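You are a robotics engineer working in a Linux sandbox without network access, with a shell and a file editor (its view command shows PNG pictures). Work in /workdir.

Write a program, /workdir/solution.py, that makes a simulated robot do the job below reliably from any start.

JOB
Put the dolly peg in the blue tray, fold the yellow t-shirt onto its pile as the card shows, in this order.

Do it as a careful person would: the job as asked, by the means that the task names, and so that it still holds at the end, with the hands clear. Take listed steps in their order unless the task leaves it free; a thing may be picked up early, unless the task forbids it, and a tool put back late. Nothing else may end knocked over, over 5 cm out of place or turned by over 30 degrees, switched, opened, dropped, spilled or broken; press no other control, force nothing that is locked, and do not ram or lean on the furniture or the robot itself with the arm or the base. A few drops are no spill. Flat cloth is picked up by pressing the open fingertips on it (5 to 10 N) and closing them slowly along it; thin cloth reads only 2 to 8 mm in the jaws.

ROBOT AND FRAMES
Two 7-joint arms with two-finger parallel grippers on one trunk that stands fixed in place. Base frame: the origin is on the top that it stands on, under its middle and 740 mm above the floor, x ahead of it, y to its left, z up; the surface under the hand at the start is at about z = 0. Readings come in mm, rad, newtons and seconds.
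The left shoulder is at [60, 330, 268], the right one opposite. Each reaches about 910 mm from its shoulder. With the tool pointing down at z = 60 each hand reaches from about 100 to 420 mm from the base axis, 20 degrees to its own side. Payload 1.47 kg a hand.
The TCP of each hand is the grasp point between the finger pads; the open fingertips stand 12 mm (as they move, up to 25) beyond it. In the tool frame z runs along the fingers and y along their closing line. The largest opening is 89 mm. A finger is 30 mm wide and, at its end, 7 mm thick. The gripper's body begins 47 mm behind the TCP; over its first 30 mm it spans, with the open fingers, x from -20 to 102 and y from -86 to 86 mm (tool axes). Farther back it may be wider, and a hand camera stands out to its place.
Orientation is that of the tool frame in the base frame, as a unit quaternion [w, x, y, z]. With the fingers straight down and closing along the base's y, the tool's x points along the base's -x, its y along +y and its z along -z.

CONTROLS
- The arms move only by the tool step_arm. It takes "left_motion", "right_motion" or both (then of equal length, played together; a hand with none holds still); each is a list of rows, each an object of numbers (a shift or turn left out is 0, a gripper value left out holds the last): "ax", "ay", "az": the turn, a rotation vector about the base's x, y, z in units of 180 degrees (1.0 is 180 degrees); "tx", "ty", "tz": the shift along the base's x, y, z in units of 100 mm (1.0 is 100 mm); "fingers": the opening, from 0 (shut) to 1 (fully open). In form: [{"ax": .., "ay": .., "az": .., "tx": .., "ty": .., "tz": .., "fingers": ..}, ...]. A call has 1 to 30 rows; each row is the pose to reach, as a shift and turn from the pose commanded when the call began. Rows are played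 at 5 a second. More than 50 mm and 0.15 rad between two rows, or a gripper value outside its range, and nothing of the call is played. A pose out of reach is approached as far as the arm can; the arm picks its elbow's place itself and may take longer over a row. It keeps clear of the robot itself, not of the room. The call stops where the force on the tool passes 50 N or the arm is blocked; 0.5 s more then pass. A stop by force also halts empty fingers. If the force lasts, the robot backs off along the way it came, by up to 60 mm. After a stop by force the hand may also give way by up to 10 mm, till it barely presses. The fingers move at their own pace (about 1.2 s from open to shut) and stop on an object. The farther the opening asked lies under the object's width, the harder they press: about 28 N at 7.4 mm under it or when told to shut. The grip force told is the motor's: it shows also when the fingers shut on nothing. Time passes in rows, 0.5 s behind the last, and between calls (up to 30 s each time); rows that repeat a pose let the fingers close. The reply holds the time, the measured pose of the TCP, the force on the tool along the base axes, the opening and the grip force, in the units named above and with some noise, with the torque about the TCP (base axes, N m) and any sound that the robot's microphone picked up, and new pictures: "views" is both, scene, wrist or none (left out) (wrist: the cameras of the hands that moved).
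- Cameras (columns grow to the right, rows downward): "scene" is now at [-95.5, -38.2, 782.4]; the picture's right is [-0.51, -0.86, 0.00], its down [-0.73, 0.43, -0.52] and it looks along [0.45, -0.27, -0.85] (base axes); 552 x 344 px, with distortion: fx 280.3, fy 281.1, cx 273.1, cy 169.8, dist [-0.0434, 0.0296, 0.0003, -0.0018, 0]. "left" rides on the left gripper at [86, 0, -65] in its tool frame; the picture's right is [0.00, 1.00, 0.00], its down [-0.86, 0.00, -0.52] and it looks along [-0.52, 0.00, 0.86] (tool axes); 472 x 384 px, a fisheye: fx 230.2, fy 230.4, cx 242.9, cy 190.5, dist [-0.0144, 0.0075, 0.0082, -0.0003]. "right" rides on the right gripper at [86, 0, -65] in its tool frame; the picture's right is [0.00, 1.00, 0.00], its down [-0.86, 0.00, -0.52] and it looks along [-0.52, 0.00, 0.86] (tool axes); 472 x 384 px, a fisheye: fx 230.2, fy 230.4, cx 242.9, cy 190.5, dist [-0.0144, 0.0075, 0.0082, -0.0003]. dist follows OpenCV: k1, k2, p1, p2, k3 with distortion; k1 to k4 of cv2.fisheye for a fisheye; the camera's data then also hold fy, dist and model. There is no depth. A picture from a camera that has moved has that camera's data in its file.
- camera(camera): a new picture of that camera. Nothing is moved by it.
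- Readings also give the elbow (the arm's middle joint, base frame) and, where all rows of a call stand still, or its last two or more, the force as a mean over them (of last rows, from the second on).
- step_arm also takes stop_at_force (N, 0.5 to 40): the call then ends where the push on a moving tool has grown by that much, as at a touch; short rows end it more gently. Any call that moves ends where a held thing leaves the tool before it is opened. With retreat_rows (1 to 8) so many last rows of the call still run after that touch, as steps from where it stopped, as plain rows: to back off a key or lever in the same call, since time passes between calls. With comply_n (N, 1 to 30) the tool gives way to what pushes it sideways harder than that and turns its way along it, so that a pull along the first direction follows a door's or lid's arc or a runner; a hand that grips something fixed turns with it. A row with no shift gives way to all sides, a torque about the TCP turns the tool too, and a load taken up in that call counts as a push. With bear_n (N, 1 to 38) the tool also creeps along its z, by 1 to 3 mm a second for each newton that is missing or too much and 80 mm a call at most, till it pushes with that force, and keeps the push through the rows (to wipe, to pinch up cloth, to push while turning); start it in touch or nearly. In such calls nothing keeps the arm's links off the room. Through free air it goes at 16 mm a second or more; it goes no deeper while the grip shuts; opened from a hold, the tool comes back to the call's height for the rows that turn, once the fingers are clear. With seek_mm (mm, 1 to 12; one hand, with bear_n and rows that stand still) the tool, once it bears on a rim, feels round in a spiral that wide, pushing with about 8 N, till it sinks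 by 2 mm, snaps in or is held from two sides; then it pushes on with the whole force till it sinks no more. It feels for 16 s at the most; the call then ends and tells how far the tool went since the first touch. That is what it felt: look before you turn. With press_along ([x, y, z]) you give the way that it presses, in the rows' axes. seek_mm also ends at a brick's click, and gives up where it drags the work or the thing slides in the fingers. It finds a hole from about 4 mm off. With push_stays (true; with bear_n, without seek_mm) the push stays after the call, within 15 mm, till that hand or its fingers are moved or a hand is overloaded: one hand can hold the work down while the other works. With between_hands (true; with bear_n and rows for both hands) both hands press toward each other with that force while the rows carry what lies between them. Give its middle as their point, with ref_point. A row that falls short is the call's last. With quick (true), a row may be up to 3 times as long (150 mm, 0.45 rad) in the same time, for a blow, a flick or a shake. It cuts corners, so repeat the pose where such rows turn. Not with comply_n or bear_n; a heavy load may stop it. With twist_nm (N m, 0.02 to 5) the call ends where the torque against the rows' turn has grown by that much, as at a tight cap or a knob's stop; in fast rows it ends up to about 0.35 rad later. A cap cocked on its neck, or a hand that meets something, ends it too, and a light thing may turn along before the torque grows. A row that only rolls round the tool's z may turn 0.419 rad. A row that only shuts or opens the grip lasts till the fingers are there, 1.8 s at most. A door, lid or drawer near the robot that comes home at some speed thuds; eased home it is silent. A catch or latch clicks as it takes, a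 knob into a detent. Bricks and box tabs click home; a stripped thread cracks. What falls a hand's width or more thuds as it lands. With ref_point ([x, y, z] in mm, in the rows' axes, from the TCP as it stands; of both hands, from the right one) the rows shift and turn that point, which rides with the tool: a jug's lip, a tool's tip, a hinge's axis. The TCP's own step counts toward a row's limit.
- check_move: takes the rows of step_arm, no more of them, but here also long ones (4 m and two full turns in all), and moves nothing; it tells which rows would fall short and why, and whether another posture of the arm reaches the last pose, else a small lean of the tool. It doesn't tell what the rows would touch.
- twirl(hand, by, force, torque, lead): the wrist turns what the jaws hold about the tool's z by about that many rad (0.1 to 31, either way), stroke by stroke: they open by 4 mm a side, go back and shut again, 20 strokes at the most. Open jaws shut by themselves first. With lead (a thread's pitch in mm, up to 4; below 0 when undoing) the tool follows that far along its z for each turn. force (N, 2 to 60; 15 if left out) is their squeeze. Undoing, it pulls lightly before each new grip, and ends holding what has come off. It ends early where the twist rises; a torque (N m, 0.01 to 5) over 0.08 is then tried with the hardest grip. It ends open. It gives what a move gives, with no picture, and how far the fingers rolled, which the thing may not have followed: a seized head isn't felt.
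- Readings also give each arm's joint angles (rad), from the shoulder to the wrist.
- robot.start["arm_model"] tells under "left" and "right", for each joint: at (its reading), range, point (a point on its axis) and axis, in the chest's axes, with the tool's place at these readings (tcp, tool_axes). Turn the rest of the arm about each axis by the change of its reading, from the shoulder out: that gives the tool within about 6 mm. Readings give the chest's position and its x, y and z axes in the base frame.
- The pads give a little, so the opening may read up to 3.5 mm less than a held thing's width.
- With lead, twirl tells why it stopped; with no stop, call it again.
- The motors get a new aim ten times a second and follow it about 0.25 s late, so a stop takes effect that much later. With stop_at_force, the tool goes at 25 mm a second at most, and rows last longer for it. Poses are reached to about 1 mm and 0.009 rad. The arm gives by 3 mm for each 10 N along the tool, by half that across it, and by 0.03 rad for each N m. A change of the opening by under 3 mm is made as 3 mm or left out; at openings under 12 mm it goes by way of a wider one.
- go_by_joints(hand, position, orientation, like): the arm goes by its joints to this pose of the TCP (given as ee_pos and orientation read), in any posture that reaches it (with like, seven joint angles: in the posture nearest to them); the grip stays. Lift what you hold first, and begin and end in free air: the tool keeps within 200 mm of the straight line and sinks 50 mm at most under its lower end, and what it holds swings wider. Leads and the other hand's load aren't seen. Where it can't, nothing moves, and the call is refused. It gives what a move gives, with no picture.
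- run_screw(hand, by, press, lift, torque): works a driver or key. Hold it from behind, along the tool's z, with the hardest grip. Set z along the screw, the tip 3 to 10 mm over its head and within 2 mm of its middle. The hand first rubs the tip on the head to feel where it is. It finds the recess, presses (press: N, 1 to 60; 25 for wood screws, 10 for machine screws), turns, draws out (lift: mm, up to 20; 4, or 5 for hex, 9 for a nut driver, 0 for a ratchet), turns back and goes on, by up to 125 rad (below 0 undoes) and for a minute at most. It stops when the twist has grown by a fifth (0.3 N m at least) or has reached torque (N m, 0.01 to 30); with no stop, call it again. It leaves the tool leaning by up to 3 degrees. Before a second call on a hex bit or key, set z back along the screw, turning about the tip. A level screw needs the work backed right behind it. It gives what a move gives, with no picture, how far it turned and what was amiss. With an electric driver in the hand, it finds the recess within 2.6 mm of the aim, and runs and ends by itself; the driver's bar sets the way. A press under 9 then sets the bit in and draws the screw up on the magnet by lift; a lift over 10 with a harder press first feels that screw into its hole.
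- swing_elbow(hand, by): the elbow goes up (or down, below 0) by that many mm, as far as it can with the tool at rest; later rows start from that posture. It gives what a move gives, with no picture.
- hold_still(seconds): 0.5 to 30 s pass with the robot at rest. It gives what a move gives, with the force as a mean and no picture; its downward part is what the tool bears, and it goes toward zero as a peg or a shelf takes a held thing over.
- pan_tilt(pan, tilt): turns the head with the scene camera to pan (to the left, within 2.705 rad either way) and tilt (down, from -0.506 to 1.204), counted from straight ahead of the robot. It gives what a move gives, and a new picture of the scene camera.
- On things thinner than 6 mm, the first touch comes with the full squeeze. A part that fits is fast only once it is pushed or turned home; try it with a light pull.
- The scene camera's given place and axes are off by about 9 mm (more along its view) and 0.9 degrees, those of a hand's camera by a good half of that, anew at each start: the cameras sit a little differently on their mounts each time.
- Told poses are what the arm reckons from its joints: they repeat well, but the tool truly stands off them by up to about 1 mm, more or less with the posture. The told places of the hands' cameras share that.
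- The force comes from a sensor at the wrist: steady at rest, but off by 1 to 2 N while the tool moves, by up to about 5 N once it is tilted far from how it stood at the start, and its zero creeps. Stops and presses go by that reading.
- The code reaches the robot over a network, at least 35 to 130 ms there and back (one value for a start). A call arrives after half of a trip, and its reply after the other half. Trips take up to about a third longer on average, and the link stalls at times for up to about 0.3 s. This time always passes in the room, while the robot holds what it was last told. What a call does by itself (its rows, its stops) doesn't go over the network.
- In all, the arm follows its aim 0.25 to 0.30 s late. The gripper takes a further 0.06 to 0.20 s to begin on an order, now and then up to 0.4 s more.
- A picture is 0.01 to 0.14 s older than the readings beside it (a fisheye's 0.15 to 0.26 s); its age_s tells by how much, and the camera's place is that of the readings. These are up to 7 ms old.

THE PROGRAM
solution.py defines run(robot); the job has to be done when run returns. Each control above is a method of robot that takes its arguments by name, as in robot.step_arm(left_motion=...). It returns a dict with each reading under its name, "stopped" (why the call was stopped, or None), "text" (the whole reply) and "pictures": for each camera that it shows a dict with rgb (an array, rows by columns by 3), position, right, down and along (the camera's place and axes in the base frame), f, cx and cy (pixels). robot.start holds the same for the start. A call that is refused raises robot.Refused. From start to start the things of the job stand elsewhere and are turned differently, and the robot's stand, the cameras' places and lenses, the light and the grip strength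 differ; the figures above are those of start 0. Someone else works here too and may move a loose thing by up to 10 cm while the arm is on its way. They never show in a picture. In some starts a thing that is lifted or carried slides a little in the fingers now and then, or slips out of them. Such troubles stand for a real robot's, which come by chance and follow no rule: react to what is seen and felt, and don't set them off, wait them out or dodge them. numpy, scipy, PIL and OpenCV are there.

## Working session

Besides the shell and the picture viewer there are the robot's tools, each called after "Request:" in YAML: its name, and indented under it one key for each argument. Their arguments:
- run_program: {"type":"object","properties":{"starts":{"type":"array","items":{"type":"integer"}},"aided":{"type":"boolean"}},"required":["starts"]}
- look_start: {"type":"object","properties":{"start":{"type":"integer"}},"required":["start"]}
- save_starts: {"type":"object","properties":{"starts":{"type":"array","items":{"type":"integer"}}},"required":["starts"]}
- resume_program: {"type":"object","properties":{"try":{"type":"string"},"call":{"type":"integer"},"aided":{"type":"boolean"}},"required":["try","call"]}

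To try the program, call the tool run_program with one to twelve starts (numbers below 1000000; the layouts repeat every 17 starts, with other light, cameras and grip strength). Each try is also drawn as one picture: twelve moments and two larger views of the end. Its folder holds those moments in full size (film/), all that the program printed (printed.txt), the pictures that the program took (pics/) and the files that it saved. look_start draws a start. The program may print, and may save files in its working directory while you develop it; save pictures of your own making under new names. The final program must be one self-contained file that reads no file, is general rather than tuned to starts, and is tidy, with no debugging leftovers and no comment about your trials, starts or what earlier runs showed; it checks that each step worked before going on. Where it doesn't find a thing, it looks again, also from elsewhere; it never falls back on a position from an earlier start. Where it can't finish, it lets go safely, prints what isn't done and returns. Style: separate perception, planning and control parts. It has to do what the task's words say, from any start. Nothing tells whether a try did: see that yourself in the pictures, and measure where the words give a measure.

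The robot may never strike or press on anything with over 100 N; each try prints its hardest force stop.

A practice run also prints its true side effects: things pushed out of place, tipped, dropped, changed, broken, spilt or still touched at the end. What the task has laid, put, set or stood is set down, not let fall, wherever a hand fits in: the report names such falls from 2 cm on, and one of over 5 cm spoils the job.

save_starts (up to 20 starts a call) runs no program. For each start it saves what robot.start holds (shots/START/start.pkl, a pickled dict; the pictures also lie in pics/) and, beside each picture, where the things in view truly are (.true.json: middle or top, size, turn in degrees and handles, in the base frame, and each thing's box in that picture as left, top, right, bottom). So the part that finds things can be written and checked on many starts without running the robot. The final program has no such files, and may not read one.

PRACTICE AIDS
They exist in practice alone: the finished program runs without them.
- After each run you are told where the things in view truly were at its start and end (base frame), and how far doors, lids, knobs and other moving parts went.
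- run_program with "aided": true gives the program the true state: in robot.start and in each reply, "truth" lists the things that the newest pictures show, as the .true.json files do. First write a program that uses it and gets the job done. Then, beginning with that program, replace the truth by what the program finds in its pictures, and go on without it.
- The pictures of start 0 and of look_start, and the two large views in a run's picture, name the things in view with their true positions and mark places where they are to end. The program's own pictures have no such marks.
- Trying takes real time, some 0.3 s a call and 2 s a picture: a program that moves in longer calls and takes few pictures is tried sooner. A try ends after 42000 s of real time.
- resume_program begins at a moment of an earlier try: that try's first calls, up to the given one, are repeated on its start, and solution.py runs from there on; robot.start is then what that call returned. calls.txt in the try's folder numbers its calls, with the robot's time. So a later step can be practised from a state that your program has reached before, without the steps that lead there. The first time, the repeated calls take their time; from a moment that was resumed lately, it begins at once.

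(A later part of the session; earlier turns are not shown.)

```bash
cd /workdir; cat src/b_percept.py
```

```text
# ================================================================ perception

MAP_ORIGIN = np.array([-50.0, -250.0])    # the top views cover the bench at 1 mm to a pixel
MAP_SIZE = (1250, 700)
MOUNT_ERROR = np.array([5, 5, 5, 0.01, 0.01, 0.01])    # how far a camera may sit off its told place (mm, rad)
CLOTH_TOP = 2.0
SIZE_SLACK = 50    # a shirt that is this far off the size it should have has not taken its fold


def disc(radius):
    return cv2.getStructuringElement(cv2.MORPH_ELLIPSE, (2 * radius + 1,) * 2)


def grown(mask, by):
    return cv2.dilate(mask.astype(np.uint8), disc(by)) > 0


def opened(mask, by):
    return cv2.morphologyEx(mask.astype(np.uint8), cv2.MORPH_OPEN, disc(by)) > 0


def closed(mask, by):
    return cv2.morphologyEx(mask.astype(np.uint8), cv2.MORPH_CLOSE, disc(by)) > 0


def area(outline):
    return cv2.contourArea(outline.astype(np.float32))


def centre_of(outline):
    moments = cv2.moments(outline.astype(np.float32))
    return np.array([moments['m10'], moments['m01'], 0]) / moments['m00']


def normals_of(outline):
    tangents = np.roll(outline, -4, 0) - np.roll(outline, 4, 0)
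    return tangents[:, ::-1] * [-1, 1] / (np.linalg.norm(tangents, axis=1, keepdims=True) + 1e-9)


class Picture:
    """A picture of a hand's fisheye camera; `mount` corrects the camera's told place and axes."""

    def __init__(self, shot, mount):
        self.shot = shot
        told = to_bench([shot['right'], shot['down'], shot['along']])
        self.position = to_bench(shot['position']) + mount[:3] @ told
        self.axes = Rotation.from_rotvec(mount[3:]).as_matrix() @ told

    def rays(self, points, z):
        """Directions, in the camera's axes, to these points at the height z."""
        return (np.insert(points[..., :2], 2, z, axis=-1) - self.position) @ self.axes.T

    def ground(self, rays, z):
        """Where rays meet the height z."""
        ways = rays @ self.axes
        return self.position[:2] + ways[..., :2] * (z - self.position[2]) / ways[..., 2:]

    def colours(self, points, z):
        """Colours of the points at the height z; black where they are out of view."""
        rays, shot = self.rays(points, z), self.shot
        off_axis = np.hypot(rays[..., 0], rays[..., 1]) + 1e-9
        angle = np.arctan2(off_axis, rays[..., 2])
        scale = angle * np.polyval([*shot['dist'][::-1], 1], angle ** 2) / off_axis
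        columns = np.where(angle < 1.02, shot['f'] * rays[..., 0] * scale + shot['cx'], -9)
        rows = shot['fy'] * rays[..., 1] * scale + shot['cy']
        smooth = cv2.GaussianBlur(shot['rgb'].astype(np.float32), (0, 0), 0.6)
        return cv2.remap(smooth, columns.astype(np.float32), rows.astype(np.float32), cv2.INTER_LINEAR)


class TopView:
    """A picture laid out on the plane at the height z, and sorted by colour."""

    def __init__(self, picture, z):
        self.picture, self.z = picture, z
        grid = np.stack(np.meshgrid(*map(np.arange, MAP_SIZE)), -1) + MAP_ORIGIN
        colours = picture.colours(grid, z) + 1
        red, green, blue = colours.transpose(2, 0, 1)
        teal = (green > 1.12 * red) & (blue > 0.85 * green) & (blue < 1.1 * green) & (green > 50)
        if teal.sum() < 3000:
            raise NotSeen('the bench is not in view')
        bench = np.median(colours[teal], axis=0)
        red, green, blue = (colours / bench).transpose(2, 0, 1)
        self.lit = colours.max(-1) > 0.42 * bench[1]
        self.yellowness = (green - blue) / (green + blue) * self.lit
        self.warmth = (red - green) / (red + green) * self.lit
        self.bench = self.lit & (np.abs(self.yellowness) < 0.07) & (np.abs(self.warmth) < 0.06)
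        self.cool = blue > 0.85 * red
        self.yellow = opened((self.yellowness > 0.3) & (self.warmth > 0.1), 3)
        self.cloth = grown(self.yellow, 5) & (self.yellowness > 0.16)

    @staticmethod
    def outlines(mask, least):
        """Outlines of the mask's patches with at least this area, the largest first."""
        contours = cv2.findContours(mask.astype(np.uint8), cv2.RETR_EXTERNAL, cv2.CHAIN_APPROX_NONE)[0]
        return [gaussian_filter1d(contour[:, 0] + MAP_ORIGIN, 1.5, axis=0, mode='wrap')
                for contour in sorted(contours, key=cv2.contourArea, reverse=True) if cv2.contourArea(contour) >= least]

    @staticmethod
    def region(outline):
        mask = np.zeros(MAP_SIZE[::-1], np.uint8)
        return cv2.fillPoly(mask, [np.rint(outline[:, :2] - MAP_ORIGIN).astype(np.int32)], 1) > 0

    @staticmethod
    def at(mask, points):
        cells = np.clip(np.rint(points[..., :2] - MAP_ORIGIN).astype(int), 0, np.array(MAP_SIZE) - 1)
        return mask[cells[..., 1], cells[..., 0]]

    def hull(self, points):
        """The convex outline round these points."""
        return self.outlines(self.region(cv2.convexHull(points[:, :2].astype(np.float32))[:, 0]), 0)[0]

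    def hidden_by(self, box):
        """The part of the view that a box covers."""
        lid = self.picture.ground(self.picture.rays(box.corners, box.top), self.z)
        return grown(self.region(self.hull(np.vstack([lid, box.corners[:, :2]]))), 8)

    def cloth_near(self, place, least, pile=None):
        """Outline of the piece of yellow cloth that is nearest to a place."""
        mask = self.cloth if pile is None else opened(self.cloth & ~self.hidden_by(pile), 3)
        pieces = self.outlines(mask, least)
        if not pieces:
            raise NotSeen('no yellow cloth is in view')
        return min(pieces, key=lambda piece: np.linalg.norm((centre_of(piece) - place)[:2]))

    def free_edges(self, outline):
        """Which of an outline's points border on something that is seen, so that they are true edges."""
        return self.at(self.lit, outline + 9 * normals_of(outline))

    def whole(self, outline, name):
        if self.free_edges(outline).mean() < 0.95:
            raise NotSeen(f'the {name} is partly hidden')
        return outline

    def print_in(self, outline, least=800):
        """Middle of the print on a piece of cloth, or None if it shows none."""
        inside = ~grown(~self.region(outline), 6)
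        rows, columns = np.nonzero(opened(inside & self.lit & ~self.bench & (self.yellowness < 0.12), 4))
        return np.array([*(MAP_ORIGIN + [columns.mean(), rows.mean()]), 0]) if len(rows) > least else None


def fit_mount(pictures):
    """The camera's mounting error that brings several pictures of the spread shirt into line."""
    rays = []
    for picture in pictures:
        view = TopView(picture, CLOTH_TOP)
        outline = spread_outline(view)
        rays.append(picture.rays(outline[view.at(view.bench, outline + 9 * normals_of(outline))], CLOTH_TOP))

    def misfit(scaled):
        first, *others = [Picture(picture.shot, scaled * MOUNT_ERROR).ground(seen, CLOTH_TOP)
                          for picture, seen in zip(pictures, rays)]
        points = np.vstack(others)[::3]
        nearest = cKDTree(first).query(points)[1]
        gaps = np.sum((points - first[nearest]) * normals_of(first)[nearest], axis=1)
        return np.r_[np.arcsinh(gaps) / 3, scaled]

    return least_squares(misfit, np.zeros(6), max_nfev=40).x * MOUNT_ERROR


def height_of(pictures, points, z):
    """The true height of a spot that two pictures show at these points of the plane z."""
    gaps = [np.subtract(*[picture.ground(picture.rays(point, z), level) for picture, point in zip(pictures, points)])
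            for level in (z, z + 1)]
    slope = gaps[1] - gaps[0]
    return z - gaps[0] @ slope / (slope @ slope)


def fit_edge(along, across):
    """Offset and slope of the straight line through most of these points."""
    if len(along) < 25:
        raise NotSeen('an edge of the cloth is missing')
    return least_squares(lambda line: line[0] + line[1] * along - across, [np.median(across), 0], loss='soft_l1').x


def side_line(frame, outline, side, start, end):
    """The outline's left (1) or right (-1) edge between two stations, as offset and slope in the frame."""
    along, across = frame.local(outline).T
    chosen = (along > start) & (along < end) & (side * normals_of(outline) @ frame.across[:2] > 0.7)
    return fit_edge(along[chosen], across[chosen])


def end_station(frame, outline, side, low, high):
    """Where the outline's front (1) or rear (-1) end lies, between two offsets across the frame."""
    along, across = frame.local(outline).T
    chosen = (across > low) & (across < high) & (side * normals_of(outline) @ frame.along[:2] > 0.5)
    if chosen.sum() < 5:
        raise NotSeen('an end of the cloth is missing')
    return float(np.median(along[chosen]))


def fit_box(outline, angle, top=0.0, straight=(0.1, 0.85)):
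    """The rectangle that fits an outline which points roughly at this angle; its sides are straight in the given part."""
    frame = Frame(centre_of(outline), angle)
    for _ in range(3):
        along = frame.local(outline)[:, 0]
        stations = along.min() + np.ptp(along) * np.array(straight)
        left, right = (side_line(frame, outline, side, *stations) for side in (1, -1))
        width = left[0] - right[0] + (left[1] - right[1]) * stations.mean()
        frame = Frame(frame.point(0, (left[0] + right[0]) / 2), frame.angle + math.degrees((left[1] + right[1]) / 2))
    rear = end_station(frame, outline, -1, -0.4 * width, 0.4 * width)
    return Box(Frame(frame.point(rear), frame.angle), frame.local(outline)[:, 0].max() - rear, width, top)


def enclosing_box(outline, top):
    (x, y), sides, angle = cv2.minAreaRect(outline.astype(np.float32))
    angle += 90 * (sides[1] > sides[0])
    return Box(Frame(np.array([x, y, 0]) - max(sides) / 2 * heading(angle), angle), max(sides), min(sides), top)


def find_tray(picture):
    view = TopView(picture, 22)
    for outline in view.outlines(opened(closed((view.yellowness < -0.11) & (view.warmth < 0.03), 4), 5), 7000):
        tray = enclosing_box(outline, 30)
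        if 120 < tray.length < 200 and 80 < tray.width < 140:
            return tray
    raise NotSeen('the blue tray is not in view')


def find_peg(picture, z=8.0):
    """The patch of bare wood that has the shape of a dolly peg and lies on the bench, in the tray or on cloth."""
    view = TopView(picture, z)
    dyed = view.yellowness > (0.82 * np.median(view.yellowness[view.yellow]) if view.yellow.sum() > 5000 else 0.36)
    pegs = []
    for outline in view.outlines(opened(closed((view.warmth > 0.12) & ~opened(dyed, 3), 2), 3), 700):
        around = outline + 10 * normals_of(outline)
        peg = enclosing_box(outline, z + 8 + 4 * (view.at(view.cloth, around).mean() > 0.3))
        if (85 < peg.length < 115 and 9 < peg.width < 34 and area(outline) > 0.6 * peg.length * peg.width
                and np.median(view.warmth[view.region(outline)]) > 0.19 and view.at(view.cool | view.cloth, around).mean() > 0.8):
            pegs.append(peg)
    if not pegs:
        raise NotSeen('the dolly peg is not in view')
    return min(pegs, key=lambda peg: abs(peg.length - 100) + abs(peg.width - 16))


def spread_outline(view):
    pieces = view.outlines(view.cloth, 30000)
    if not pieces:
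        raise NotSeen('the spread shirt is not in view')
    return pieces[0]


def find_shirt(picture, fold_line):
    """The spread shirt, face up."""
    view = TopView(picture, CLOTH_TOP)
    outline = view.whole(spread_outline(view), 'shirt')
    mark = view.print_in(outline)
    if mark is None:
        raise NotSeen('the shirt shows no print')
    body = fit_box(outline, bearing(mark - centre_of(outline)), straight=(0.05, 0.5))
    return Shirt(body.frame, body.length, body.width, end_station(body.frame, outline, 1, fold_line, fold_line + 24))


def find_printed(picture, z, near=None):
    """A folded shirt that lies collar side up at the height z, and the middle of its print."""
    view = TopView(picture, z)
    hulls = [hull for hull in map(view.hull, view.outlines(view.cloth, 15000)) if area(hull) < 70000]
    pieces = [(piece, mark) for piece, mark in zip(hulls, map(view.print_in, hulls)) if mark is not None]
    if not pieces:
        raise NotSeen('the pile is not in view')
    piece, mark = pieces[0] if near is None else min(pieces, key=lambda found: np.linalg.norm(found[1] - near))
    return fit_box(piece, bearing(centre_of(piece) - mark), z), mark


def find_half_folded(picture, expected, pile):
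    """The shirt, face down with one side folded in, where it lies about as the box `expected`."""
    view = TopView(picture, CLOTH_TOP + 2)
    outline = view.whole(view.cloth_near(expected.middle, 50000, pile), 'shirt')
    offset, slope = side_line(expected.frame, outline, -1, 40, expected.length - 70)
    frame = Frame(expected.frame.point(0, offset), expected.frame.angle + math.degrees(slope))
    along, across = frame.local(outline).T
    hem = end_station(frame, outline, -1, 20, expected.width)
    if view.print_in(outline, 2500) is not None or abs(along.max() - hem - expected.length) > SIZE_SLACK:
        raise NotSeen('the shirt does not lie flat and face down')
    offset, slope = side_line(frame, outline, 1, hem + 15, hem + 120)
    far = offset + slope * hem
    corner = frame.point(end_station(frame, outline, -1, far - 50, far - 10), far)
    tip = np.argmax(across)
    return HalfFolded(Frame(frame.point(hem), frame.angle), expected.length, corner, frame.point(along[tip], across[tip]))


def find_folded(picture, expected, pile, collar_up=False):
    """The shirt, folded to a rectangle that lies about as the box `expected`."""
    view = TopView(picture, expected.top)
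    outline = view.whole(view.cloth_near(expected.middle, 20000, pile), 'shirt')
    box = fit_box(view.hull(outline) if expected.length < 300 else outline, expected.frame.angle, expected.top)
    along, across = box.frame.local(outline).T
    if max(abs(box.length - expected.length), abs(np.ptp(across) - expected.width)) > SIZE_SLACK:
        raise NotSeen('the shirt is not folded to the size it should have')
    if (view.print_in(outline, 2500) is not None) != collar_up:
        raise NotSeen('the shirt shows the wrong side')
    return Folded(box.frame, box.length, box.width, box.top, across[np.abs(along - 0.55 * box.length) < 20].max())


def cloth_shift(before, after, place):
    """How far, at least, the cloth's edges near a place have moved between two pictures."""
    first, second = TopView(before, place[2]), TopView(after, place[2])
    near = first.region(np.array([place + 120 * heading(angle) for angle in range(0, 360, 20)]))
    swapped = near & (first.cloth & second.bench | first.bench & second.cloth)
    return 2 * float(cv2.distanceTransform(swapped.astype(np.uint8), cv2.DIST_L2, 3).max())
```

```bash
cd /workdir; cat src/d_control.py
```

```text
# ================================================================ control

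FINGER_REACH = 24      # the nearly shut fingertips stand this far beyond the TCP
FULL_GAP = 89
NEARLY_SHUT = 14       # the opening from which a pinch is shut in one go
PRESS = 8              # newtons with which the fingertips bear on the cloth
STEEPEST_SCOOP = math.radians(20)
CALL_ROWS = 4
WRIST_REACH = 633      # farthest that the wrist is sent from the shoulder
WRIST_ROOM = 350       # nearest that a raised wrist is sent to it


class Arm:
    """Kinematics of one arm, in the bench frame."""

    def __init__(self, start, hand):
        model, chest = start['arm_model'][hand], np.array(start['chest position'])
        self.rest = np.array(model['at'])
        self.limits = np.array(model['range'])
        self.points = to_bench(np.array(model['point']) + chest)
        self.axes = to_bench(model['axis'])
        self.tcp = to_bench(np.array(model['tcp']) + chest)
        self.tool = BENCH.inv() * Rotation.from_matrix(np.array(model['tool_axes']).T)
        self.shoulder = np.append(self.points[0, :2], chest[2])

    def forward(self, joints):
        """TCP, tool rotation and the joints' points and axes at these joint angles."""
        turns = Rotation.from_rotvec(self.axes * (joints - self.rest)[:, None]).as_matrix()
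        turn, shift, points, axes = np.eye(3), np.zeros(3), [], []
        for point, axis, own in zip(self.points, self.axes, turns):
            points.append(turn @ point + shift)
            axes.append(turn @ axis)
            shift = shift + turn @ (point - own @ point)
            turn = turn @ own
        return turn @ self.tcp + shift, Rotation.from_matrix(turn) * self.tool, np.array(points), np.array(axes)

    def posture(self, tcp, rotation):
        """Joint angles for a tool frame, with the elbow up."""
        joints = np.array([0.0, 0.2, 0.0, 2.0, 0.0, 0.9, 0.0])
        here = bearing(self.forward(joints)[0] - self.shoulder)
        joints[0] = math.radians(nearest_turn(bearing(tcp - self.shoulder) - here, 0))
        left_over = (self.forward(joints)[1].inv() * rotation).as_rotvec()[2]
        joints[6] = np.clip(left_over, *self.limits[6])
        free = np.arange(7) != 2
        for _ in range(25):
            place, turn, points, axes = self.forward(joints)
            error = np.r_[(tcp - place) / 300, (rotation * turn.inv()).as_rotvec()]
            jacobian = np.vstack([np.cross(axes, place - points).T / 300, axes.T])[:, free]
            change = np.linalg.solve(jacobian.T @ jacobian + 1e-3 * np.eye(6), jacobian.T @ error)
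            joints[free] += change / max(1.0, np.abs(change).max() / 0.4)
            if np.abs(change).max() < 1e-3:
                break
        joints[6] = nearest_turn(joints[6], 0, 2 * math.pi)
        return np.clip(joints, *self.limits.T)

    def frame(self, pose):
        """TCP and rotation for a pose, leaned outward as the reach demands, or inward to keep the elbow off the wall."""
        upright = Rotation.from_euler('yz', [180, pose.yaw], degrees=True)
        wanted = Rotation.from_rotvec(np.radians(np.cross(pose.lean, UP))) * upright
        outward = np.cross(heading(bearing(pose.tip - self.shoulder)), UP)
        extra = 0
        for _ in range(70):
            rotation = Rotation.from_rotvec(math.radians(extra) * outward) * wanted
            x, y, z = rotation.as_matrix().T
            tcp = pose.tip - FINGER_REACH * z + UP * (15 * abs(x[2]) + (7 + (pose.gap or 0) / 2) * abs(y[2]))
            wrist = tcp - 247 * z - self.shoulder
            radial = wrist - z * (wrist @ z)
            if np.linalg.norm(wrist - 76 * radial / np.linalg.norm(radial)) > WRIST_REACH - 25 * (pose.brink is not None):
                extra += 1
            elif np.linalg.norm(wrist[:2]) < min(WRIST_ROOM, WRIST_ROOM - 60 + 0.6 * pose.tip[2]):
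                extra -= 1
            else:
                break
        return tcp, rotation


class Rig:
    """Moves the hands and takes pictures."""

    def __init__(self, robot):
        self.robot = robot
        self.reading = robot.start
        self.arms = {hand: Arm(robot.start, hand) for hand in HANDS}

    def width(self, hand):
        return self.reading[hand + '_width']

    def tip(self, hand):
        tcp, rotation = tool_frame(self.reading, hand)
        return tcp + rotation.apply([0, 0, FINGER_REACH])

    def _call(self, control, **arguments):
        try:
            self.reading = control(**arguments)
        except self.robot.Refused as refusal:
            self.reading = self.robot.hold_still(seconds=0.5)
            raise Declined(f'a move was refused ({refusal})')
        if self.reading['stopped'] and 'left the tool' not in self.reading['stopped']:    # the jaws' width tells of losses
            raise Stopped(f'a move was stopped ({self.reading["stopped"]})')

    def _rows(self, hand, track):
        here, turned = tool_frame(self.reading, hand)
        rows = []
        for tcp, rotation, gap in track:
            shift = BENCH.apply(tcp - here) / 100
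            turn = BENCH.apply((rotation * turned.inv()).as_rotvec()) / math.pi
            rows.append(dict(zip(('tx', 'ty', 'tz', 'ax', 'ay', 'az'), map(float, (*shift, *turn)))))
            if gap is not None:
                rows[-1]['fingers'] = float(gap) / FULL_GAP
        return rows

    def _play(self, tracks, **options):
        """Plays, for each hand, a list of (tcp, rotation, gap)."""
        motions = {hand + '_motion': self._rows(hand, track) for hand, track in tracks.items()}
        self._call(self.robot.step_arm, **motions, **options)

    def _spaced(self, ways, step):
        """Tracks from where the hands are through their lists of (tcp, rotation, gap), with rows close enough to be played."""
        frames = {hand: [tool_frame(self.reading, hand), *way] for hand, way in ways.items()}
        tracks = {hand: [] for hand in ways}
        for leg in range(len(next(iter(ways.values())))):
            changes = {hand: (frame[leg + 1][0] - frame[leg][0], (frame[leg + 1][1] * frame[leg][1].inv()).as_rotvec())
                       for hand, frame in frames.items()}
            rows = max(math.ceil(max(np.linalg.norm(shift) / step, np.linalg.norm(turn) / 0.13, 1) - 0.05)
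                       for shift, turn in changes.values())
            for hand, (shift, turn) in changes.items():
                tcp, rotation = frames[hand][leg][:2]
                tracks[hand] += [(tcp + shift * part, Rotation.from_rotvec(turn * part) * rotation, ways[hand][leg][2])
                                 for part in np.arange(1, rows + 1) / rows]
        return tracks

    def _follow(self, ways, step=40.0):
        """Plays long ways in several calls, and goes on from where a call ends early."""
        early = 0
        while any(ways.values()):
            tracks = self._spaced(ways, step)
            count = len(next(iter(tracks.values())))
            part = {hand: track[:math.ceil(count / math.ceil(count / CALL_ROWS))] for hand, track in tracks.items()}
            with suppress(Declined):
                self._play(part)
            misses = np.max([[np.linalg.norm(row[0] - tool_frame(self.reading, hand)[0]) for row in track]
                             for hand, track in part.items()], axis=0)
            done = len(misses) if misses[-1] < 10 else int(np.argmin(misses)) + (misses.min() < 4)
            early += misses[-1] >= 10
            if early > 3:
                raise Stopped('a hand could not follow its way')
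            ways = {hand: track[done:] for hand, track in tracks.items()}

    def move(self, paths, step=40.0):
        """Takes the hands together through their lists of poses, `step` mm to a row at most."""
        self._follow({hand: [(*self.arms[hand].frame(pose), pose.gap) for pose in path] for hand, path in paths.items()}, step)

    def _sunk(self, hand, depth, gap=None):
        tcp, rotation = tool_frame(self.reading, hand)
        return tcp - depth * UP, rotation, gap

    def lower(self, hands, by):
        """Lets hands down slowly, till they touch."""
        with suppress(Stopped):
            self._play({hand: [self._sunk(hand, depth) for depth in np.linspace(0, by, 7)[1:]] for hand in hands}, stop_at_force=3)

    def travel(self, hand, pose):
        """Takes an empty hand through free air to a pose, in a posture with the elbow up."""
        tcp, rotation = self.arms[hand].frame(pose)
        x, y, z, w = (BENCH * rotation).as_quat().tolist()
        self._call(self.robot.go_by_joints, hand=hand, position=BENCH.apply(tcp).tolist(), orientation=[w, x, y, z],
                   like=self.arms[hand].posture(tcp, rotation).tolist())

    def let_go(self):
        """Sets down what the hands hold and raises them clear of all things on the bench."""
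        holding = [hand for hand in HANDS if self.reading[hand + '_gripper_force'] > 5 and self.width(hand) > 0.7]
        if holding:
            height = min(self.tip(hand)[2] for hand in holding)
            if height > 75:
                self._follow({hand: [self._sunk(hand, height - 70)] for hand in holding})
            self.lower(holding, min(height, 70) - 6)
            self.set_gaps(dict.fromkeys(holding, 40))
        for hand in HANDS:
            if self.tip(hand)[2] < 110:
                self._follow({hand: [self._sunk(hand, -rise) for rise in (20, 50, 100)]})

    def photograph(self, hand='right'):
        self._call(self.robot.hold_still, seconds=0.5)
        return self.robot.camera(camera=hand)['pictures'][hand]

    def set_gaps(self, gaps):
        self._play({hand: [self._sunk(hand, 0, gap)] for hand, gap in gaps.items()})

    def _press(self, tracks):
        with suppress(Declined):
            self._play(tracks, bear_n=PRESS, press_along=[0, 0, -1])

    def _closing_line(self, hand, brink):
        line = tool_frame(self.reading, hand)[1].apply([0, 1, 0])
        return line * np.sign(line @ brink)

    def _thickness_under(self, hand, brink):
        """The height of the cloth that the inner fingertip presses on."""
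        corner = 15 * abs(tool_frame(self.reading, hand)[1].apply([1, 0, 0])[2])
        return self.tip(hand)[2] - self._closing_line(hand, brink)[2] * self.width(hand) / 2 - corner

    def _astride(self, hand, brink, step, gap):
        """TCP and rotation that keep, at this opening, one fingertip on the bench and the other `step` mm higher."""
        tcp, rotation = tool_frame(self.reading, hand)
        if brink is None:
            return tcp, rotation
        line = self._closing_line(hand, brink)
        tilt = min(math.atan2(step, gap + 7), STEEPEST_SCOOP) + math.asin(line[2])
        turn = Rotation.from_rotvec(tilt * np.cross(UP, heading(bearing(line))))
        pivot = self.tip(hand) - line * gap / 2 * (self.width(hand) < gap + 2)
        return pivot + turn.apply(tcp - pivot), turn * rotation

    def _closing_row(self, hand, brink, step, gap):
        """A row that shuts the jaws to this opening and keeps their press, though the fingers reach farther as they shut."""
        tcp, rotation = self._astride(hand, brink, step, gap)
        farther = 13 * (self.width(hand) ** 2 - gap ** 2) / FULL_GAP ** 2
        too_deep = np.clip((self.reading[hand + '_force'][2] - PRESS) / 4, -1.5, 1.5)
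        return tcp + (P.ff * farther + too_deep) * UP, rotation, gap

    def pinch(self, poses):
        """Presses the open fingertips on the cloth and shuts them along it, step by step."""
        self.move({hand: [pose.moved(35 * UP), pose.moved(3 * UP)] for hand, pose in poses.items()}, step=45)
        self._press({hand: [self._sunk(hand, 0, pose.gap)] * 3 for hand, pose in poses.items()})
        if min(self.reading[hand + '_force'][2] for hand in poses) < PRESS / 2:
            self._press({hand: [self._sunk(hand, 0)] * 2 for hand in poses})
        steps = {hand: self._thickness_under(hand, pose.brink) for hand, pose in poses.items() if pose.brink is not None}
        if steps:
            self._press(self._spaced({hand: [(*self._astride(hand, pose.brink, steps.get(hand), pose.gap), None)]
                                      for hand, pose in poses.items()}, 10))
        calls = math.ceil(max(pose.gap - NEARLY_SHUT for pose in poses.values()) / 9.5)
        for part in np.linspace(1, 0, calls + 1)[1:]:
            with suppress(Declined):
                self._play({hand: [self._closing_row(hand, pose.brink, steps.get(hand), NEARLY_SHUT + part * (pose.gap - NEARLY_SHUT))]
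                            for hand, pose in poses.items()})
        with suppress(Declined):
            self._play({hand: [self._sunk(hand, depth, 0) for depth in (1.1, 1.3, 1.5)] for hand in poses})
```

```bash
cd /workdir; cat src/e_job.py; cat dev/mk.sh dev/dbg.py dev/e14.py dev/p20.py
```

```text
# ================================================================ the job

PARKED = Pose((200, 480, 250), 180)
BENCH_MIDDLE = np.array([475.0, 95.0, 0.0])
OVERVIEWS = [view_of(BENCH_MIDDLE + [aside, 12, 0], 270, height) for aside, height in ((0, 320), (200, 280), (-200, 280))]


class Job:
    def __init__(self, robot):
        self.rig = Rig(robot)
        self.shoulders = {hand: arm.shoulder for hand, arm in self.rig.arms.items()}
        self.mount = np.zeros(6)
        self.tray = self.pile = self.last_picture = None
        self.undone = ['putting the dolly peg in the blue tray', 'folding the yellow t-shirt onto its pile']

    def picture(self):
        self.last_picture = Picture(self.rig.photograph(), self.mount)
        return self.last_picture

    def look(self, pose):
        self.rig.travel('right', pose)
        if self.rig.width('right') < FULL_GAP - 5:
            self.rig.set_gaps({'right': FULL_GAP})
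        return self.picture()

    def search(self, finder, poses):
        """Looks from one pose after another till the finder has what it wants."""
        for pose in poses:
            try:
                return finder(self.look(pose))
            except NotSeen as failure:
                last = failure
        raise last

    def search_around(self, finder, place, yaw, height):
        return self.search(finder, [view_of(place, yaw, height), view_of(place, yaw - 20, height + 70),
                                    view_of(place, 180, height + 70)])

    def calibrate(self):
        self.rig.travel('left', PARKED)
        middle = self.search(lambda picture: centre_of(spread_outline(TopView(picture, CLOTH_TOP))), OVERVIEWS)
        pictures = [self.look(view_of(middle + [aside, out, 0], yaw, height))
                    for aside, out, yaw, height in ((0, 0, 270, 330), (0, 20, 190, 220), (0, 60, 110, 300), (200, 20, 270, 280))]
        self.mount = fit_mount(pictures)

    # ---------------------------------------------------------------- the peg

    def pick_peg(self, peg):
        rig = self.rig
        for _ in range(4):
            grip = Pose(peg.middle + UP * (peg.top - 13), nearest_turn(peg.frame.angle, 240, 180))
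            before, peg = peg, find_peg(self.look(grip.moved(120 * UP)), peg.top - 8)
            if np.linalg.norm(peg.middle - before.middle) < 12:
                break
        grip = Pose(peg.middle + UP * (peg.top - 13), nearest_turn(peg.frame.angle, grip.yaw, 180), gap=49)
        rig.move({'right': [grip.moved(70 * UP), grip.moved(40 * UP), grip.moved(15 * UP), grip]}, step=20)
        rig.set_gaps({'right': 0})
        rig.move({'right': [grip.moved(42 * UP, gap=None)]})
        return self.holds_peg()

    def holds_peg(self):
        return 9 < self.rig.width('right') < 22

    def place_peg(self, tray):
        rig = self.rig
        for _ in range(3):
            yaw = nearest_turn(tray.frame.angle, 265, 180)
            low = Pose(tray.middle + 50 * UP, yaw)
            rig.move({'right': [low, low.moved(20 * heading(yaw) + 60 * UP)]})
            if not self.holds_peg():
                return
            before, tray = tray, find_tray(self.picture())
            if np.linalg.norm(tray.middle - before.middle) < 15:
                break
        place = Pose(tray.middle + 9 * UP, nearest_turn(tray.frame.angle, yaw, 180))
        rig.move({'right': [place.moved(45 * UP), place.moved(26 * UP)]}, step=20)
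        if not self.holds_peg():
            return
        rig.lower(['right'], 26)
        rig.set_gaps({'right': 40})
        rig.move({'right': [place.moved(80 * UP)]})

    def peg_is_stowed(self):
        picture = self.look(view_of(self.tray.middle, 270, 170))
        self.tray = find_tray(picture)
        return self.tray.distance(find_peg(picture, 12).corners).max() < 3

    def stow_peg(self):
        for _ in range(5):
            self.tray = self.search(find_tray, OVERVIEWS)
            with suppress(NotSeen, Stopped):
                peg = self.search(find_peg, OVERVIEWS)
                if self.tray.distance(peg.middle) < 40 and self.peg_is_stowed():
                    return
                if self.pick_peg(peg):
                    self.place_peg(self.tray)
                    if self.peg_is_stowed():
                        return
            self.rig.let_go()
        raise Trouble('the peg is not in the tray')

    # ---------------------------------------------------------------- looking at the shirt

    def measure_pile(self, near, asides):
        pictures = [self.look(far_view_of(near, self.shoulders['right'], aside)) for aside in asides]
        top = height_of(pictures, [find_printed(picture, 45, near)[1] for picture in pictures], 45)
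        return replace(find_printed(pictures[-1], top - 3, near)[0], top=top + 5)

    def see_pile(self, near=None):
        for asides in ((130, 0), (90, -30)):
            with suppress(NotSeen):
                if near is None or asides[1]:
                    near = self.search(lambda picture: find_printed(picture, 35, near)[0], OVERVIEWS[1:] + OVERVIEWS[:1]).middle
                return self.measure_pile(near, asides)
        raise NotSeen('the pile is not in view')

    def see_spread(self, _=None):
        return self.search(lambda picture: find_shirt(picture, self.pile.width / 2 + 2), OVERVIEWS)

    def see_half_folded(self, strip):
        return self.search_around(lambda picture: find_half_folded(picture, strip, self.pile),
                                  strip.frame.point(strip.length / 2, 75), strip.frame.angle + 270, 290)

    def see_strip(self, strip):
        return self.search_around(lambda picture: find_folded(picture, strip, self.pile), strip.middle, strip.frame.angle + 270, 250)

    def see_packet(self, packet):
        return self.search_around(lambda picture: find_folded(picture, packet, self.pile), packet.middle, packet.frame.angle + 270, 170)

    def see_flipped(self, packet):
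        self.pile = self.see_pile(self.pile.middle)
        return self.search_around(lambda picture: find_folded(picture, packet, self.pile, collar_up=True), packet.middle, packet.frame.angle, 170)

    def see_stacked(self, pile):
        stacked = self.see_pile(pile.middle)
        if stacked.top < pile.top + 10:
            raise NotSeen('the shirt is not on the pile')
        return stacked

    # ---------------------------------------------------------------- handling the shirt

    def take(self, stroke):
        rig, planned_from = self.rig, self.last_picture
        for hand in ('right', 'left'):
            if hand in stroke.grips:
                rig.travel(hand, stroke.grips[hand].moved(110 * UP))
        if 'right' in stroke.grips and cloth_shift(planned_from, self.picture(), stroke.grips['right'].tip) > P.moved:
            raise Missed('the shirt has been moved')
        grips, weak = dict(stroke.grips), list(stroke.grips)
        for attempt in range(3):
            if attempt:
                rig.move({hand: [grip.moved(4 * UP, gap=None)] for hand, grip in grips.items()})
                rig.set_gaps({hand: grips[hand].gap for hand in weak})
                grips.update({hand: grips[hand].moved(4 * stroke.inward, gap=grips[hand].gap + 10) for hand in weak})
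            rig.pinch({hand: grips[hand] for hand in weak})
            rig.move({hand: [grip.moved(24 * UP, gap=None)] for hand, grip in grips.items()})
            weak = [hand for hand in grips if rig.width(hand) < stroke.thickness[hand]]
            if not weak:
                break
        if min(map(rig.width, grips)) < 1:
            raise Missed('the cloth could not be pinched')

    def perform(self, stroke):
        if stroke.grips:
            self.take(stroke)
        for leg in stroke.legs:
            self.rig.move(leg)
        if stroke.release:
            self.rig.move(stroke.release)
            if 'left' in stroke.release:
                self.rig.travel('left', PARKED)

    def turn_over(self, shirt):
        half, goal = self.pile.width / 2 + 2, plan_workspace(self.tray)
        self.perform(plan_turn_over(shirt, goal, half))
        return Box(goal, shirt.length, 2 * half, 6)

    def fold_side(self, shirt):
        width = self.pile.width + 4
        self.perform(plan_side(shirt, width))
        return Box(Frame(shirt.frame.point(0, width / 2 + 6), shirt.frame.angle), shirt.length, width, 6)

    def fold_hem(self, strip):
        lift = plan_hem_lift(strip, self.shoulders)
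        self.perform(lift)
        collar = min(strip.length, strip.frame.local(lift.legs[-1]['left'][-1].tip)[0] + strip.length - 52)
        length = self.pile.length + P.cl
        self.perform(plan_hem_lay(strip, self.shoulders, collar, length))
        return Box(Frame(strip.frame.point(collar - length), strip.frame.angle), length, strip.width + 12, 14)

    def flip(self, packet):
        goal = plan_flip_goal(packet, self.pile)
        self.perform(plan_flip(packet, goal, self.shoulders))
        return goal

    def stack(self, packet):
        self.perform(plan_stack(packet, self.pile))
        return self.pile

    def fold_shirt(self):
        """Does the steps in turn. The look before each one tells whether the last has worked; one that left no trace is repeated."""
        steps = (self.turn_over, self.fold_side, self.fold_hem, self.flip, self.stack)
        looks = (self.see_spread, self.see_half_folded, self.see_strip, self.see_packet, self.see_flipped, self.see_stacked)
        self.pile = self.see_pile()
        shirt, expected = self.see_spread(), None
        for step, look_before, look_after in zip(steps, looks, looks[1:]):
            for tries_left in (2, 1, 0):
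                try:
                    goal = step(shirt)
                    shirt, expected = look_after(goal), goal
                    break
                except Trouble:
                    if not tries_left:
                        raise
                    self.rig.let_go()
                    self.rig.travel('left', PARKED)
                    shirt = look_before(expected)
        offset = np.abs(self.pile.frame.local(shirt.corners) - self.pile.frame.local(self.pile.corners)).max()
        if offset > 25:
            raise Trouble(f'it lies on the pile, but with a corner {offset:.0f} mm off')

    def run(self):
        self.calibrate()
        for part in (self.stow_peg, self.fold_shirt):
            part()
            self.undone.pop(0)


def run(robot):
    job = Job(robot)
    try:
        job.run()
    except (Trouble, robot.Refused) as trouble:
        print(f'Not done: {" and ".join(job.undone)} ({trouble}).')
        with suppress(Trouble, robot.Refused):
            job.rig.let_go()
#!/bin/bash
cd /workdir/dev; cat ../src/a_head.py ../src/b_percept.py ../src/c_plan.py ../src/d_control.py ../src/e_job.py "$@" > ../solution.py


# ---------------------------------------------------------------- development aids
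import builtins, pickle, time, functools, traceback
np.set_printoptions(precision=1, suppress=True, linewidth=200)
_LOG = open('log.txt', 'w'); _T0 = time.time(); _N = [0, 0]
def log(*a):
    builtins.print(*a, file=_LOG, flush=True)
_KNOWN = ('time', 'left_', 'right_', 'chest', 'head pan', 'left joints', 'right joints', 'truth')
def fmt(x):
    if isinstance(x, Frame): return 'F(%.0f,%.0f a%.1f)' % (*x.origin[:2], x.angle)
    if isinstance(x, Folded): return fmt(Box(x.frame, x.length, x.width, x.top)) + ' flank %.0f' % x.flank
    if isinstance(x, Box): return 'Box(%s mid %s L%.0f W%.0f top%.0f)' % (fmt(x.frame), x.middle[:2].round(), x.length, x.width, x.top)
    if isinstance(x, HalfFolded): return 'Half(%s corner %s tip %s)' % (fmt(x.frame), x.frame.local(x.hem_corner).round(), x.frame.local(x.sleeve_tip).round())
    if isinstance(x, tuple): return ' '.join(map(fmt, x))
    if hasattr(x, 'frame'): return '%s %s' % (fmt(x.frame), {k: round(float(v)) for k, v in vars(x).items() if np.isscalar(v)})
    return str(x)
def note(rig, tag):
    r = rig.reading; _N[1] += 1
    log(tag, '#%d t=%.1f real=%.0f' % (_N[1], r['time'], time.time() - _T0), ' | '.join('%s %s F%s w%.1f q7=%.2f eY%.0f' % (h[0], rig.tip(h).round().astype(int), np.round(r[h + '_force']).astype(int), r[h + '_width'], r[h + '_joint angles'][6], to_bench(r[h + '_elbow'])[1]) for h in HANDS))
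    if 'bear' in tag: log('       torque', *['%s %s tilt %.1f z %.1f' % (h[0], (100 * tool_frame(r, h)[1].inv().apply(to_bench(r[h + '_wrist_torque']))).round(), math.degrees(math.asin(tool_frame(r, h)[1].apply([0, 1, 0])[2])), rig.tip(h)[2]) for h in HANDS])
    for line in r['text'].split('\n'):
        if line.strip() and not line.startswith(_KNOWN): log('     >', line[:300])
_call0 = Rig._call
def _call1(self, control, **a):
    try:
        _call0(self, control, **a)
    except Trouble as e:
        log('    TROUBLE', repr(e)); raise
    finally:
        if 'seconds' in a: _N[1] += 1
        else: note(self, '  ' + ('bear' if 'bear_n' in a else 'jump' if 'like' in a else 'step'))
Rig._call = _call1
def save(rig, cam, name, mount=None):
    r = rig.robot.camera(camera=cam); _N[0] += 1; _N[1] += 1
    f = '%02d_%s' % (_N[0], name)
    pickle.dump(dict(r['pictures'][cam], mount=mount, truth=r.get('truth'), reading={k: v for k, v in r.items() if k not in ('pictures', 'truth')}), open(f + '.pkl', 'wb'))
    log('    pic', f, '#%d' % _N[1])
    for t in r.get('truth') or []:
        if t['name'] == 'yellow t-shirt' and _STAGE[0] not in ('calibrate', 'stow_peg'):
            log('      truth', to_bench(t['own_corners'] + [t['neck']]).round().astype(int).tolist(), 'top', t['top_z'])
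    return r['pictures'][cam]
_STAGE = ['']; _JOB = []
def _photo(self, hand='right'):
    self._call(self.robot.hold_still, seconds=0.5)
    return save(self, hand, _STAGE[0], _JOB[0].mount)
Rig.photograph = _photo
def _traced(name):
    f = globals()[name]
    def g(*a, **k):
        try: out = f(*a, **k)
        except Exception as e:
            log('   ', name, 'FAILED', repr(e)); raise
        log('   ', name, '->', fmt(out * [1, 1, 1, 57, 57, 57] if name == 'fit_mount' else out)); return out
    globals()[name] = g
for _n in [n for n in globals() if n.startswith('find_')] + ['fit_mount', 'height_of', 'plan_workspace', 'cloth_shift']: _traced(_n)
def _staged(name):
    f = getattr(Job, name)
    def g(self, *a, **k):
        _JOB[:] = [self]; _STAGE[0] = name; log('==', name, *map(fmt, a)); return f(self, *a, **k)
    setattr(Job, name, g)
for _n in ('calibrate', 'stow_peg', 'turn_over', 'fold_side', 'fold_hem', 'flip', 'stack', 'see_spread', 'see_half_folded', 'see_strip', 'see_packet', 'see_flipped', 'see_stacked'): _staged(_n)
_take0 = Job.take
def _take1(self, stroke):
    _take0(self, stroke); log('    HELD', _STAGE[0], {h: self.rig.width(h) for h in stroke.grips})
Job.take = _take1
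_move0 = Rig.move
WATCH = {}
def _move1(self, paths, *a, **k):
    _move0(self, paths, *a, **k)
    for cam in WATCH.get(_STAGE[0], ()): save(self, cam, _STAGE[0] + '_' + cam, _JOB[0].mount)
Rig.move = _move1
WATCH.update(stack=['right', 'left'], flip=['right', 'left'])
Fb, Fc = dict(fscoop=('left',)), dict(fb=0, fg=50)
G1, G2, G3 = dict(sg=25, so=21, sw=30), dict(so=24, sz=18, sw=44), dict(sg=36, so=29, sz=20, sw=48)
VAR = {0: dict(), 1: dict(Fb), 2: dict(G1, bl=-20), 4: dict(G2), 6: dict(Fc), 7: dict(G3), 8: dict(Fb, **G1), 9: dict(Fc, **G1),
       10: dict(Fb, bl=-20, **G2), 13: dict(bl=-20), 14: dict(G3), 16: dict(Fc, bl=-20, **G2)}
_run0 = run
_stack0 = Job.stack
def _stack1(self, *a):
    self.rig.travel('left', Pose((340, 420, 110), 325, 40 * heading(-35), FULL_GAP)); self.rig.set_gaps({'left': FULL_GAP})
    return _stack0(self, *a)
Job.stack = _stack1
def _pat(job, along, across, depth, slide):
    rig, fr = job.rig, job.pile.frame
    pose = Pose(fr.point(along, across, job.pile.top + depth), nearest_turn(fr.angle + 90, 0) + 270, gap=14)
    rig.travel('right', pose.moved(90 * UP)); rig.set_gaps({'right': 14})
    _move0(rig, {'right': [pose.moved(45 * UP), pose.moved(22 * UP), pose.moved(slide * fr.across * 0.5 + 8 * UP), pose.moved(slide * fr.across)]})
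    _move0(rig, {'right': [pose.moved(slide * fr.across + h * UP) for h in (15, 45, 85)]})
    save(rig, 'left', 'stack_left', job.mount)
    job.look(far_view_of(job.pile.middle, job.shoulders['right']))
def run(robot):
    n = start_id(robot); v = VAR.get(n, {}); log('variant', n, v)
    for k, x in v.items(): setattr(P, k, x)
    try:
        _run0(robot)
        if _STAGE[0] == 'see_stacked':
            _STAGE[0] = 'post'; log('== post')
            if n in (0, 2, 4, 7, 8, 9, 10, 14): _pat(_JOB[0], 105, 58, 14, 10 * (n % 2 == 0))
            else: _pat(_JOB[0], 125, -45, 15, -12)
    except Exception: log(traceback.format_exc()); raise
from ed import *
import re
def rd(f): return open('/workdir/src/'+f).read()
def wr(f,s): open('/workdir/src/'+f,'w').write(s)
def rep(f,a,b):
    s=rd(f); assert s.count(a)==1,(f,a,s.count(a)); wr(f,s.replace(a,b))
def cut(f,a,b,new):
    s=rd(f); i=s.index(a); j=s.index(b,i) if b else len(s); wr(f,s[:i]+new+s[j:])
if __name__=='__main__':
  rep('a_head.py','from scipy.ndimage','from scipy.interpolate import CubicHermiteSpline\nfrom scipy.ndimage')
  cut('b_percept.py','def find_peg','def spread_outline','''def find_peg(picture, z=8.0):
    """The patch of bare wood that has the shape of a dolly peg and lies on the bench, in the tray or on cloth."""
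    view = TopView(picture, z)
    dyed = view.yellowness > (0.82 * np.median(view.yellowness[view.yellow]) if view.yellow.sum() > 5000 else 0.36)
    pegs = []
    for outline in view.outlines(opened(closed((view.warmth > 0.12) & ~opened(dyed, 3), 2), 3), 700):
        around = outline + 10 * normals_of(outline)
        peg = enclosing_box(outline, z + 8 + 4 * (view.at(view.cloth, around).mean() > 0.3))
        if (85 < peg.length < 115 and 9 < peg.width < 34 and area(outline) > 0.6 * peg.length * peg.width
                and np.median(view.warmth[view.region(outline)]) > 0.19 and view.at(view.cool | view.cloth, around).mean() > 0.8):
            pegs.append(peg)
    if not pegs:
        raise NotSeen('the dolly peg is not in view')
    return min(pegs, key=lambda peg: abs(peg.length - 100) + abs(peg.width - 16))


''')
  rep('c_plan.py','.max() + 24), 0, 0]','.max() + 46), 0, 0]')
  cut('c_plan.py','    side, sa,','\n\n@dataclass','''    sa, sg, so, sz, sl, ss, st, sw = 0.5, 42, 30, 20, 15, 36, 4.0, 36
    sp, sh, sc, sx = 10, 85, -35, 0
    cf, ce = 0.7, 0
    fg, fi, fz, fs, fw, fp, fscoop, fd, fb = 38, 24, 22, 34, 36, 15, False, 0, 0
''')
  rep('c_plan.py','13, 38, 0, 50, 22','13, 38, 0, 43, 22')
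  cut('c_plan.py','def sweep_off','def plan_turn_over','''def sweep_off(pose, forward, gap=16, length=45, lead=4):
    """Opens a little and slides on, so that the pinched edge drops flat behind the fingers."""
    steps = ((0.25 * lead, 0), (0.5 * lead, 0), (lead, 0), (max(0.35 * length, lead + 4), 0), (0.7 * length, 0), (length, 2),
             (length + 3, 25), (0.5 * length, 80))
    return [pose.moved(forward * ahead + UP * up, gap=gap) for ahead, up in steps]


''')
  cut('c_plan.py','def plan_stack',None,'''def plan_flip_goal(packet, pile):
    """Where the packet is laid collar side up: within reach of both hands, with one side toward the pile."""
    last = nearest_turn(pile.frame.angle + 90, 0)
    first = float(np.clip(last, -30, -20))
    middle = pile.middle + (FLIP_STATION - pile.middle[0]) * np.array([1, math.tan(math.radians((first + last) / 2)), 0])
    middle[1] = np.clip(middle[1], 140, 200)
    return Box(Frame(middle - packet.length / 2 * heading(first + 270), first + 270), packet.length, packet.width, packet.top)


def plan_flip(packet, goal, shoulders):
    """Lifts the packet by the corners of its folded edge, turns it as it hangs and lays it down on its other face."""
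    frame, last = packet.frame, Frame(goal.frame.origin, goal.frame.angle - 180)
    hanging = packet.length - P.fg / 2 + 4

    def both(way):
        return {hand: [corner_pose(axes, packet.width / 2 - P.fi, shoulders, hand, *place) for axes, *place in way] for hand in HANDS}

    gap = P.fg + 6
    grips = {hand: replace(path[0], gap=gap, brink=-frame.along if P.fscoop else None)
             for hand, path in both([(frame, gap / 2 - 6, 6, P.fb)]).items()}
    run_up = hanging + 85 + P.fd
    midway = Frame((frame.point(90) + last.point(-run_up)) / 2, (frame.angle + last.angle) / 2)
    lift = both([(frame, 45, 90), (frame, 75, 165), (frame, 90, hanging + 12)])
    turn = both([(midway, 0, hanging + 15), (last, -run_up, hanging + 12)])
    lay = both([(last, -short, height, -P.fp * part) for short, height, part in
                ((run_up - 45, hanging - 35, 0), (160, 115, 0.3), (90, 62, 0.7), (45, P.fz + 10, 1), (20, P.fz, 1))])
    release = {hand: sweep_off(path[-1], last.along, P.fs, P.fw, 10) for hand, path in lay.items()}
    return Stroke(grips, [lift, turn, lay], release, dict.fromkeys(HANDS, 3.0), frame.along)


def plan_stack(packet, pile):
    """Takes the packet by the middle of one side, trails it along the bench and draws it steeply up onto the pile.

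    It follows the hand like a trailer, so the way is planned for a point behind the hand.
    """
    first, last = (nearest_turn(box.frame.angle + 90, 0) for box in (packet, pile))
    station, behind = P.sa * packet.length, 60
    grip = scoop(packet.frame.point(station, packet.sides[1]), heading(first), P.sg, first + 270)
    near = Frame(pile.frame.point(station + (pile.length - packet.length) / 2 + P.sx, -packet.width / 2), last)
    hanging = packet.width - P.sg / 2 - 6

    def pose(tip, angle, lean=P.sp):
        return Pose(tip, angle + 270, -lean * heading(angle))

    ends = [grip.tip * [1, 1, 0] - behind * heading(first), near.point(-5 - behind)]
    span = np.linalg.norm(ends[1] - ends[0])
    axle = CubicHermiteSpline([0, 1], ends, [span * heading(first), span * heading(last)])
    trail = []
    for part, height in ((0.1, 55), (0.3, P.sh), (0.5, P.sh + 8), (0.75, (P.sh + hanging + P.sc) / 2), (1, hanging + P.sc)):
        angle = bearing(axle(part, 1))
        trail.append(pose(axle(part) + behind * heading(angle) + height * UP, angle))
    climb = [pose(near.point(45, 0, pile.top + hanging - 32 + P.sc), last), pose(near.point(100, 0, pile.top + hanging - 66 + 0.7 * P.sc), last)]
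    lay = [pose(near.point(138, 0, pile.top + 52), last, P.sl), pose(near.point(packet.width - P.so, 0, pile.top + P.sz), last, P.sl)]
    legs = [{'right': leg} for leg in (trail, climb, lay)]
    return Stroke({'right': grip}, legs, {'right': sweep_off(lay[-1], near.along, P.ss, P.sw, 12)}, {'right': P.st}, -heading(first))
''')
  rep('c_plan.py','ROLL_MARGIN = 17 ','FLIP_STATION = 565     # the farthest place along the bench where both hands can lay the packet\nROLL_MARGIN = 17 ')
  rep('d_control.py','CALL_ROWS = 13','CALL_ROWS = 9')
  cut('d_control.py','    def _follow','    def lower','''    def _spaced(self, ways, step):
        """Tracks from where the hands are through their lists of (tcp, rotation, gap), with rows close enough to be played."""
        frames = {hand: [tool_frame(self.reading, hand), *way] for hand, way in ways.items()}
        tracks = {hand: [] for hand in ways}
        for leg in range(len(next(iter(ways.values())))):
            changes = {hand: (frame[leg + 1][0] - frame[leg][0], (frame[leg + 1][1] * frame[leg][1].inv()).as_rotvec())
                       for hand, frame in frames.items()}
            rows = max(math.ceil(max(np.linalg.norm(shift) / step, np.linalg.norm(turn) / 0.13, 1) - 0.05)
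                       for shift, turn in changes.values())
            for hand, (shift, turn) in changes.items():
                tcp, rotation = frames[hand][leg][:2]
                tracks[hand] += [(tcp + shift * part, Rotation.from_rotvec(turn * part) * rotation, ways[hand][leg][2])
                                 for part in np.arange(1, rows + 1) / rows]
        return tracks

    def _follow(self, ways, step=40.0):
        """Plays long ways in several calls, and goes on from where a call ends early."""
        early = 0
        while all(ways.values()):
            tracks = self._spaced(ways, step)
            count = len(next(iter(tracks.values())))
            part = {hand: track[:math.ceil(count / math.ceil(count / CALL_ROWS))] for hand, track in tracks.items()}
            self._play(part)
            misses = np.max([[np.linalg.norm(row[0] - tool_frame(self.reading, hand)[0]) for row in track]
                             for hand, track in part.items()], axis=0)
            done = len(misses) if misses[-1] < 10 else int(np.argmin(misses)) + (misses.min() < 4)
            early += misses[-1] >= 10
            if early > 3:
                raise Trouble('a hand could not follow its way')
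            ways = {hand: track[done:] for hand, track in tracks.items()}

    def move(self, paths, step=40.0):
        """Takes the hands together through their lists of poses, `step` mm to a row at most."""
        self._follow({hand: [(*self.arms[hand].frame(pose), pose.gap) for pose in path] for hand, path in paths.items()}, step)

''')
  rep('d_control.py','        self.poses = {}\n','')
  rep('d_control.py','        self.poses[hand] = pose\n','')
  rep('e_job.py','    def stack(self','''    def flip(self, expected):
        packet = self.search_around(lambda picture: find_packet(picture, expected, self.pile), expected.middle, expected.frame.angle + 270, 170)
        goal = plan_flip_goal(packet, self.pile)
        self.perform(plan_flip(packet, goal, self.shoulders))
        return goal

    def stack(self''')
  rep('e_job.py','''expected.middle, expected.frame.angle + 270, 170)
        self.perform(plan_stack''','''expected.middle, expected.frame.angle, 170)
        self.perform(plan_stack''')
  rep('e_job.py','self.stack(self.fold_hem(self.fold_side(self.turn_over())))','self.stack(self.flip(self.fold_hem(self.fold_side(self.turn_over()))))')
```

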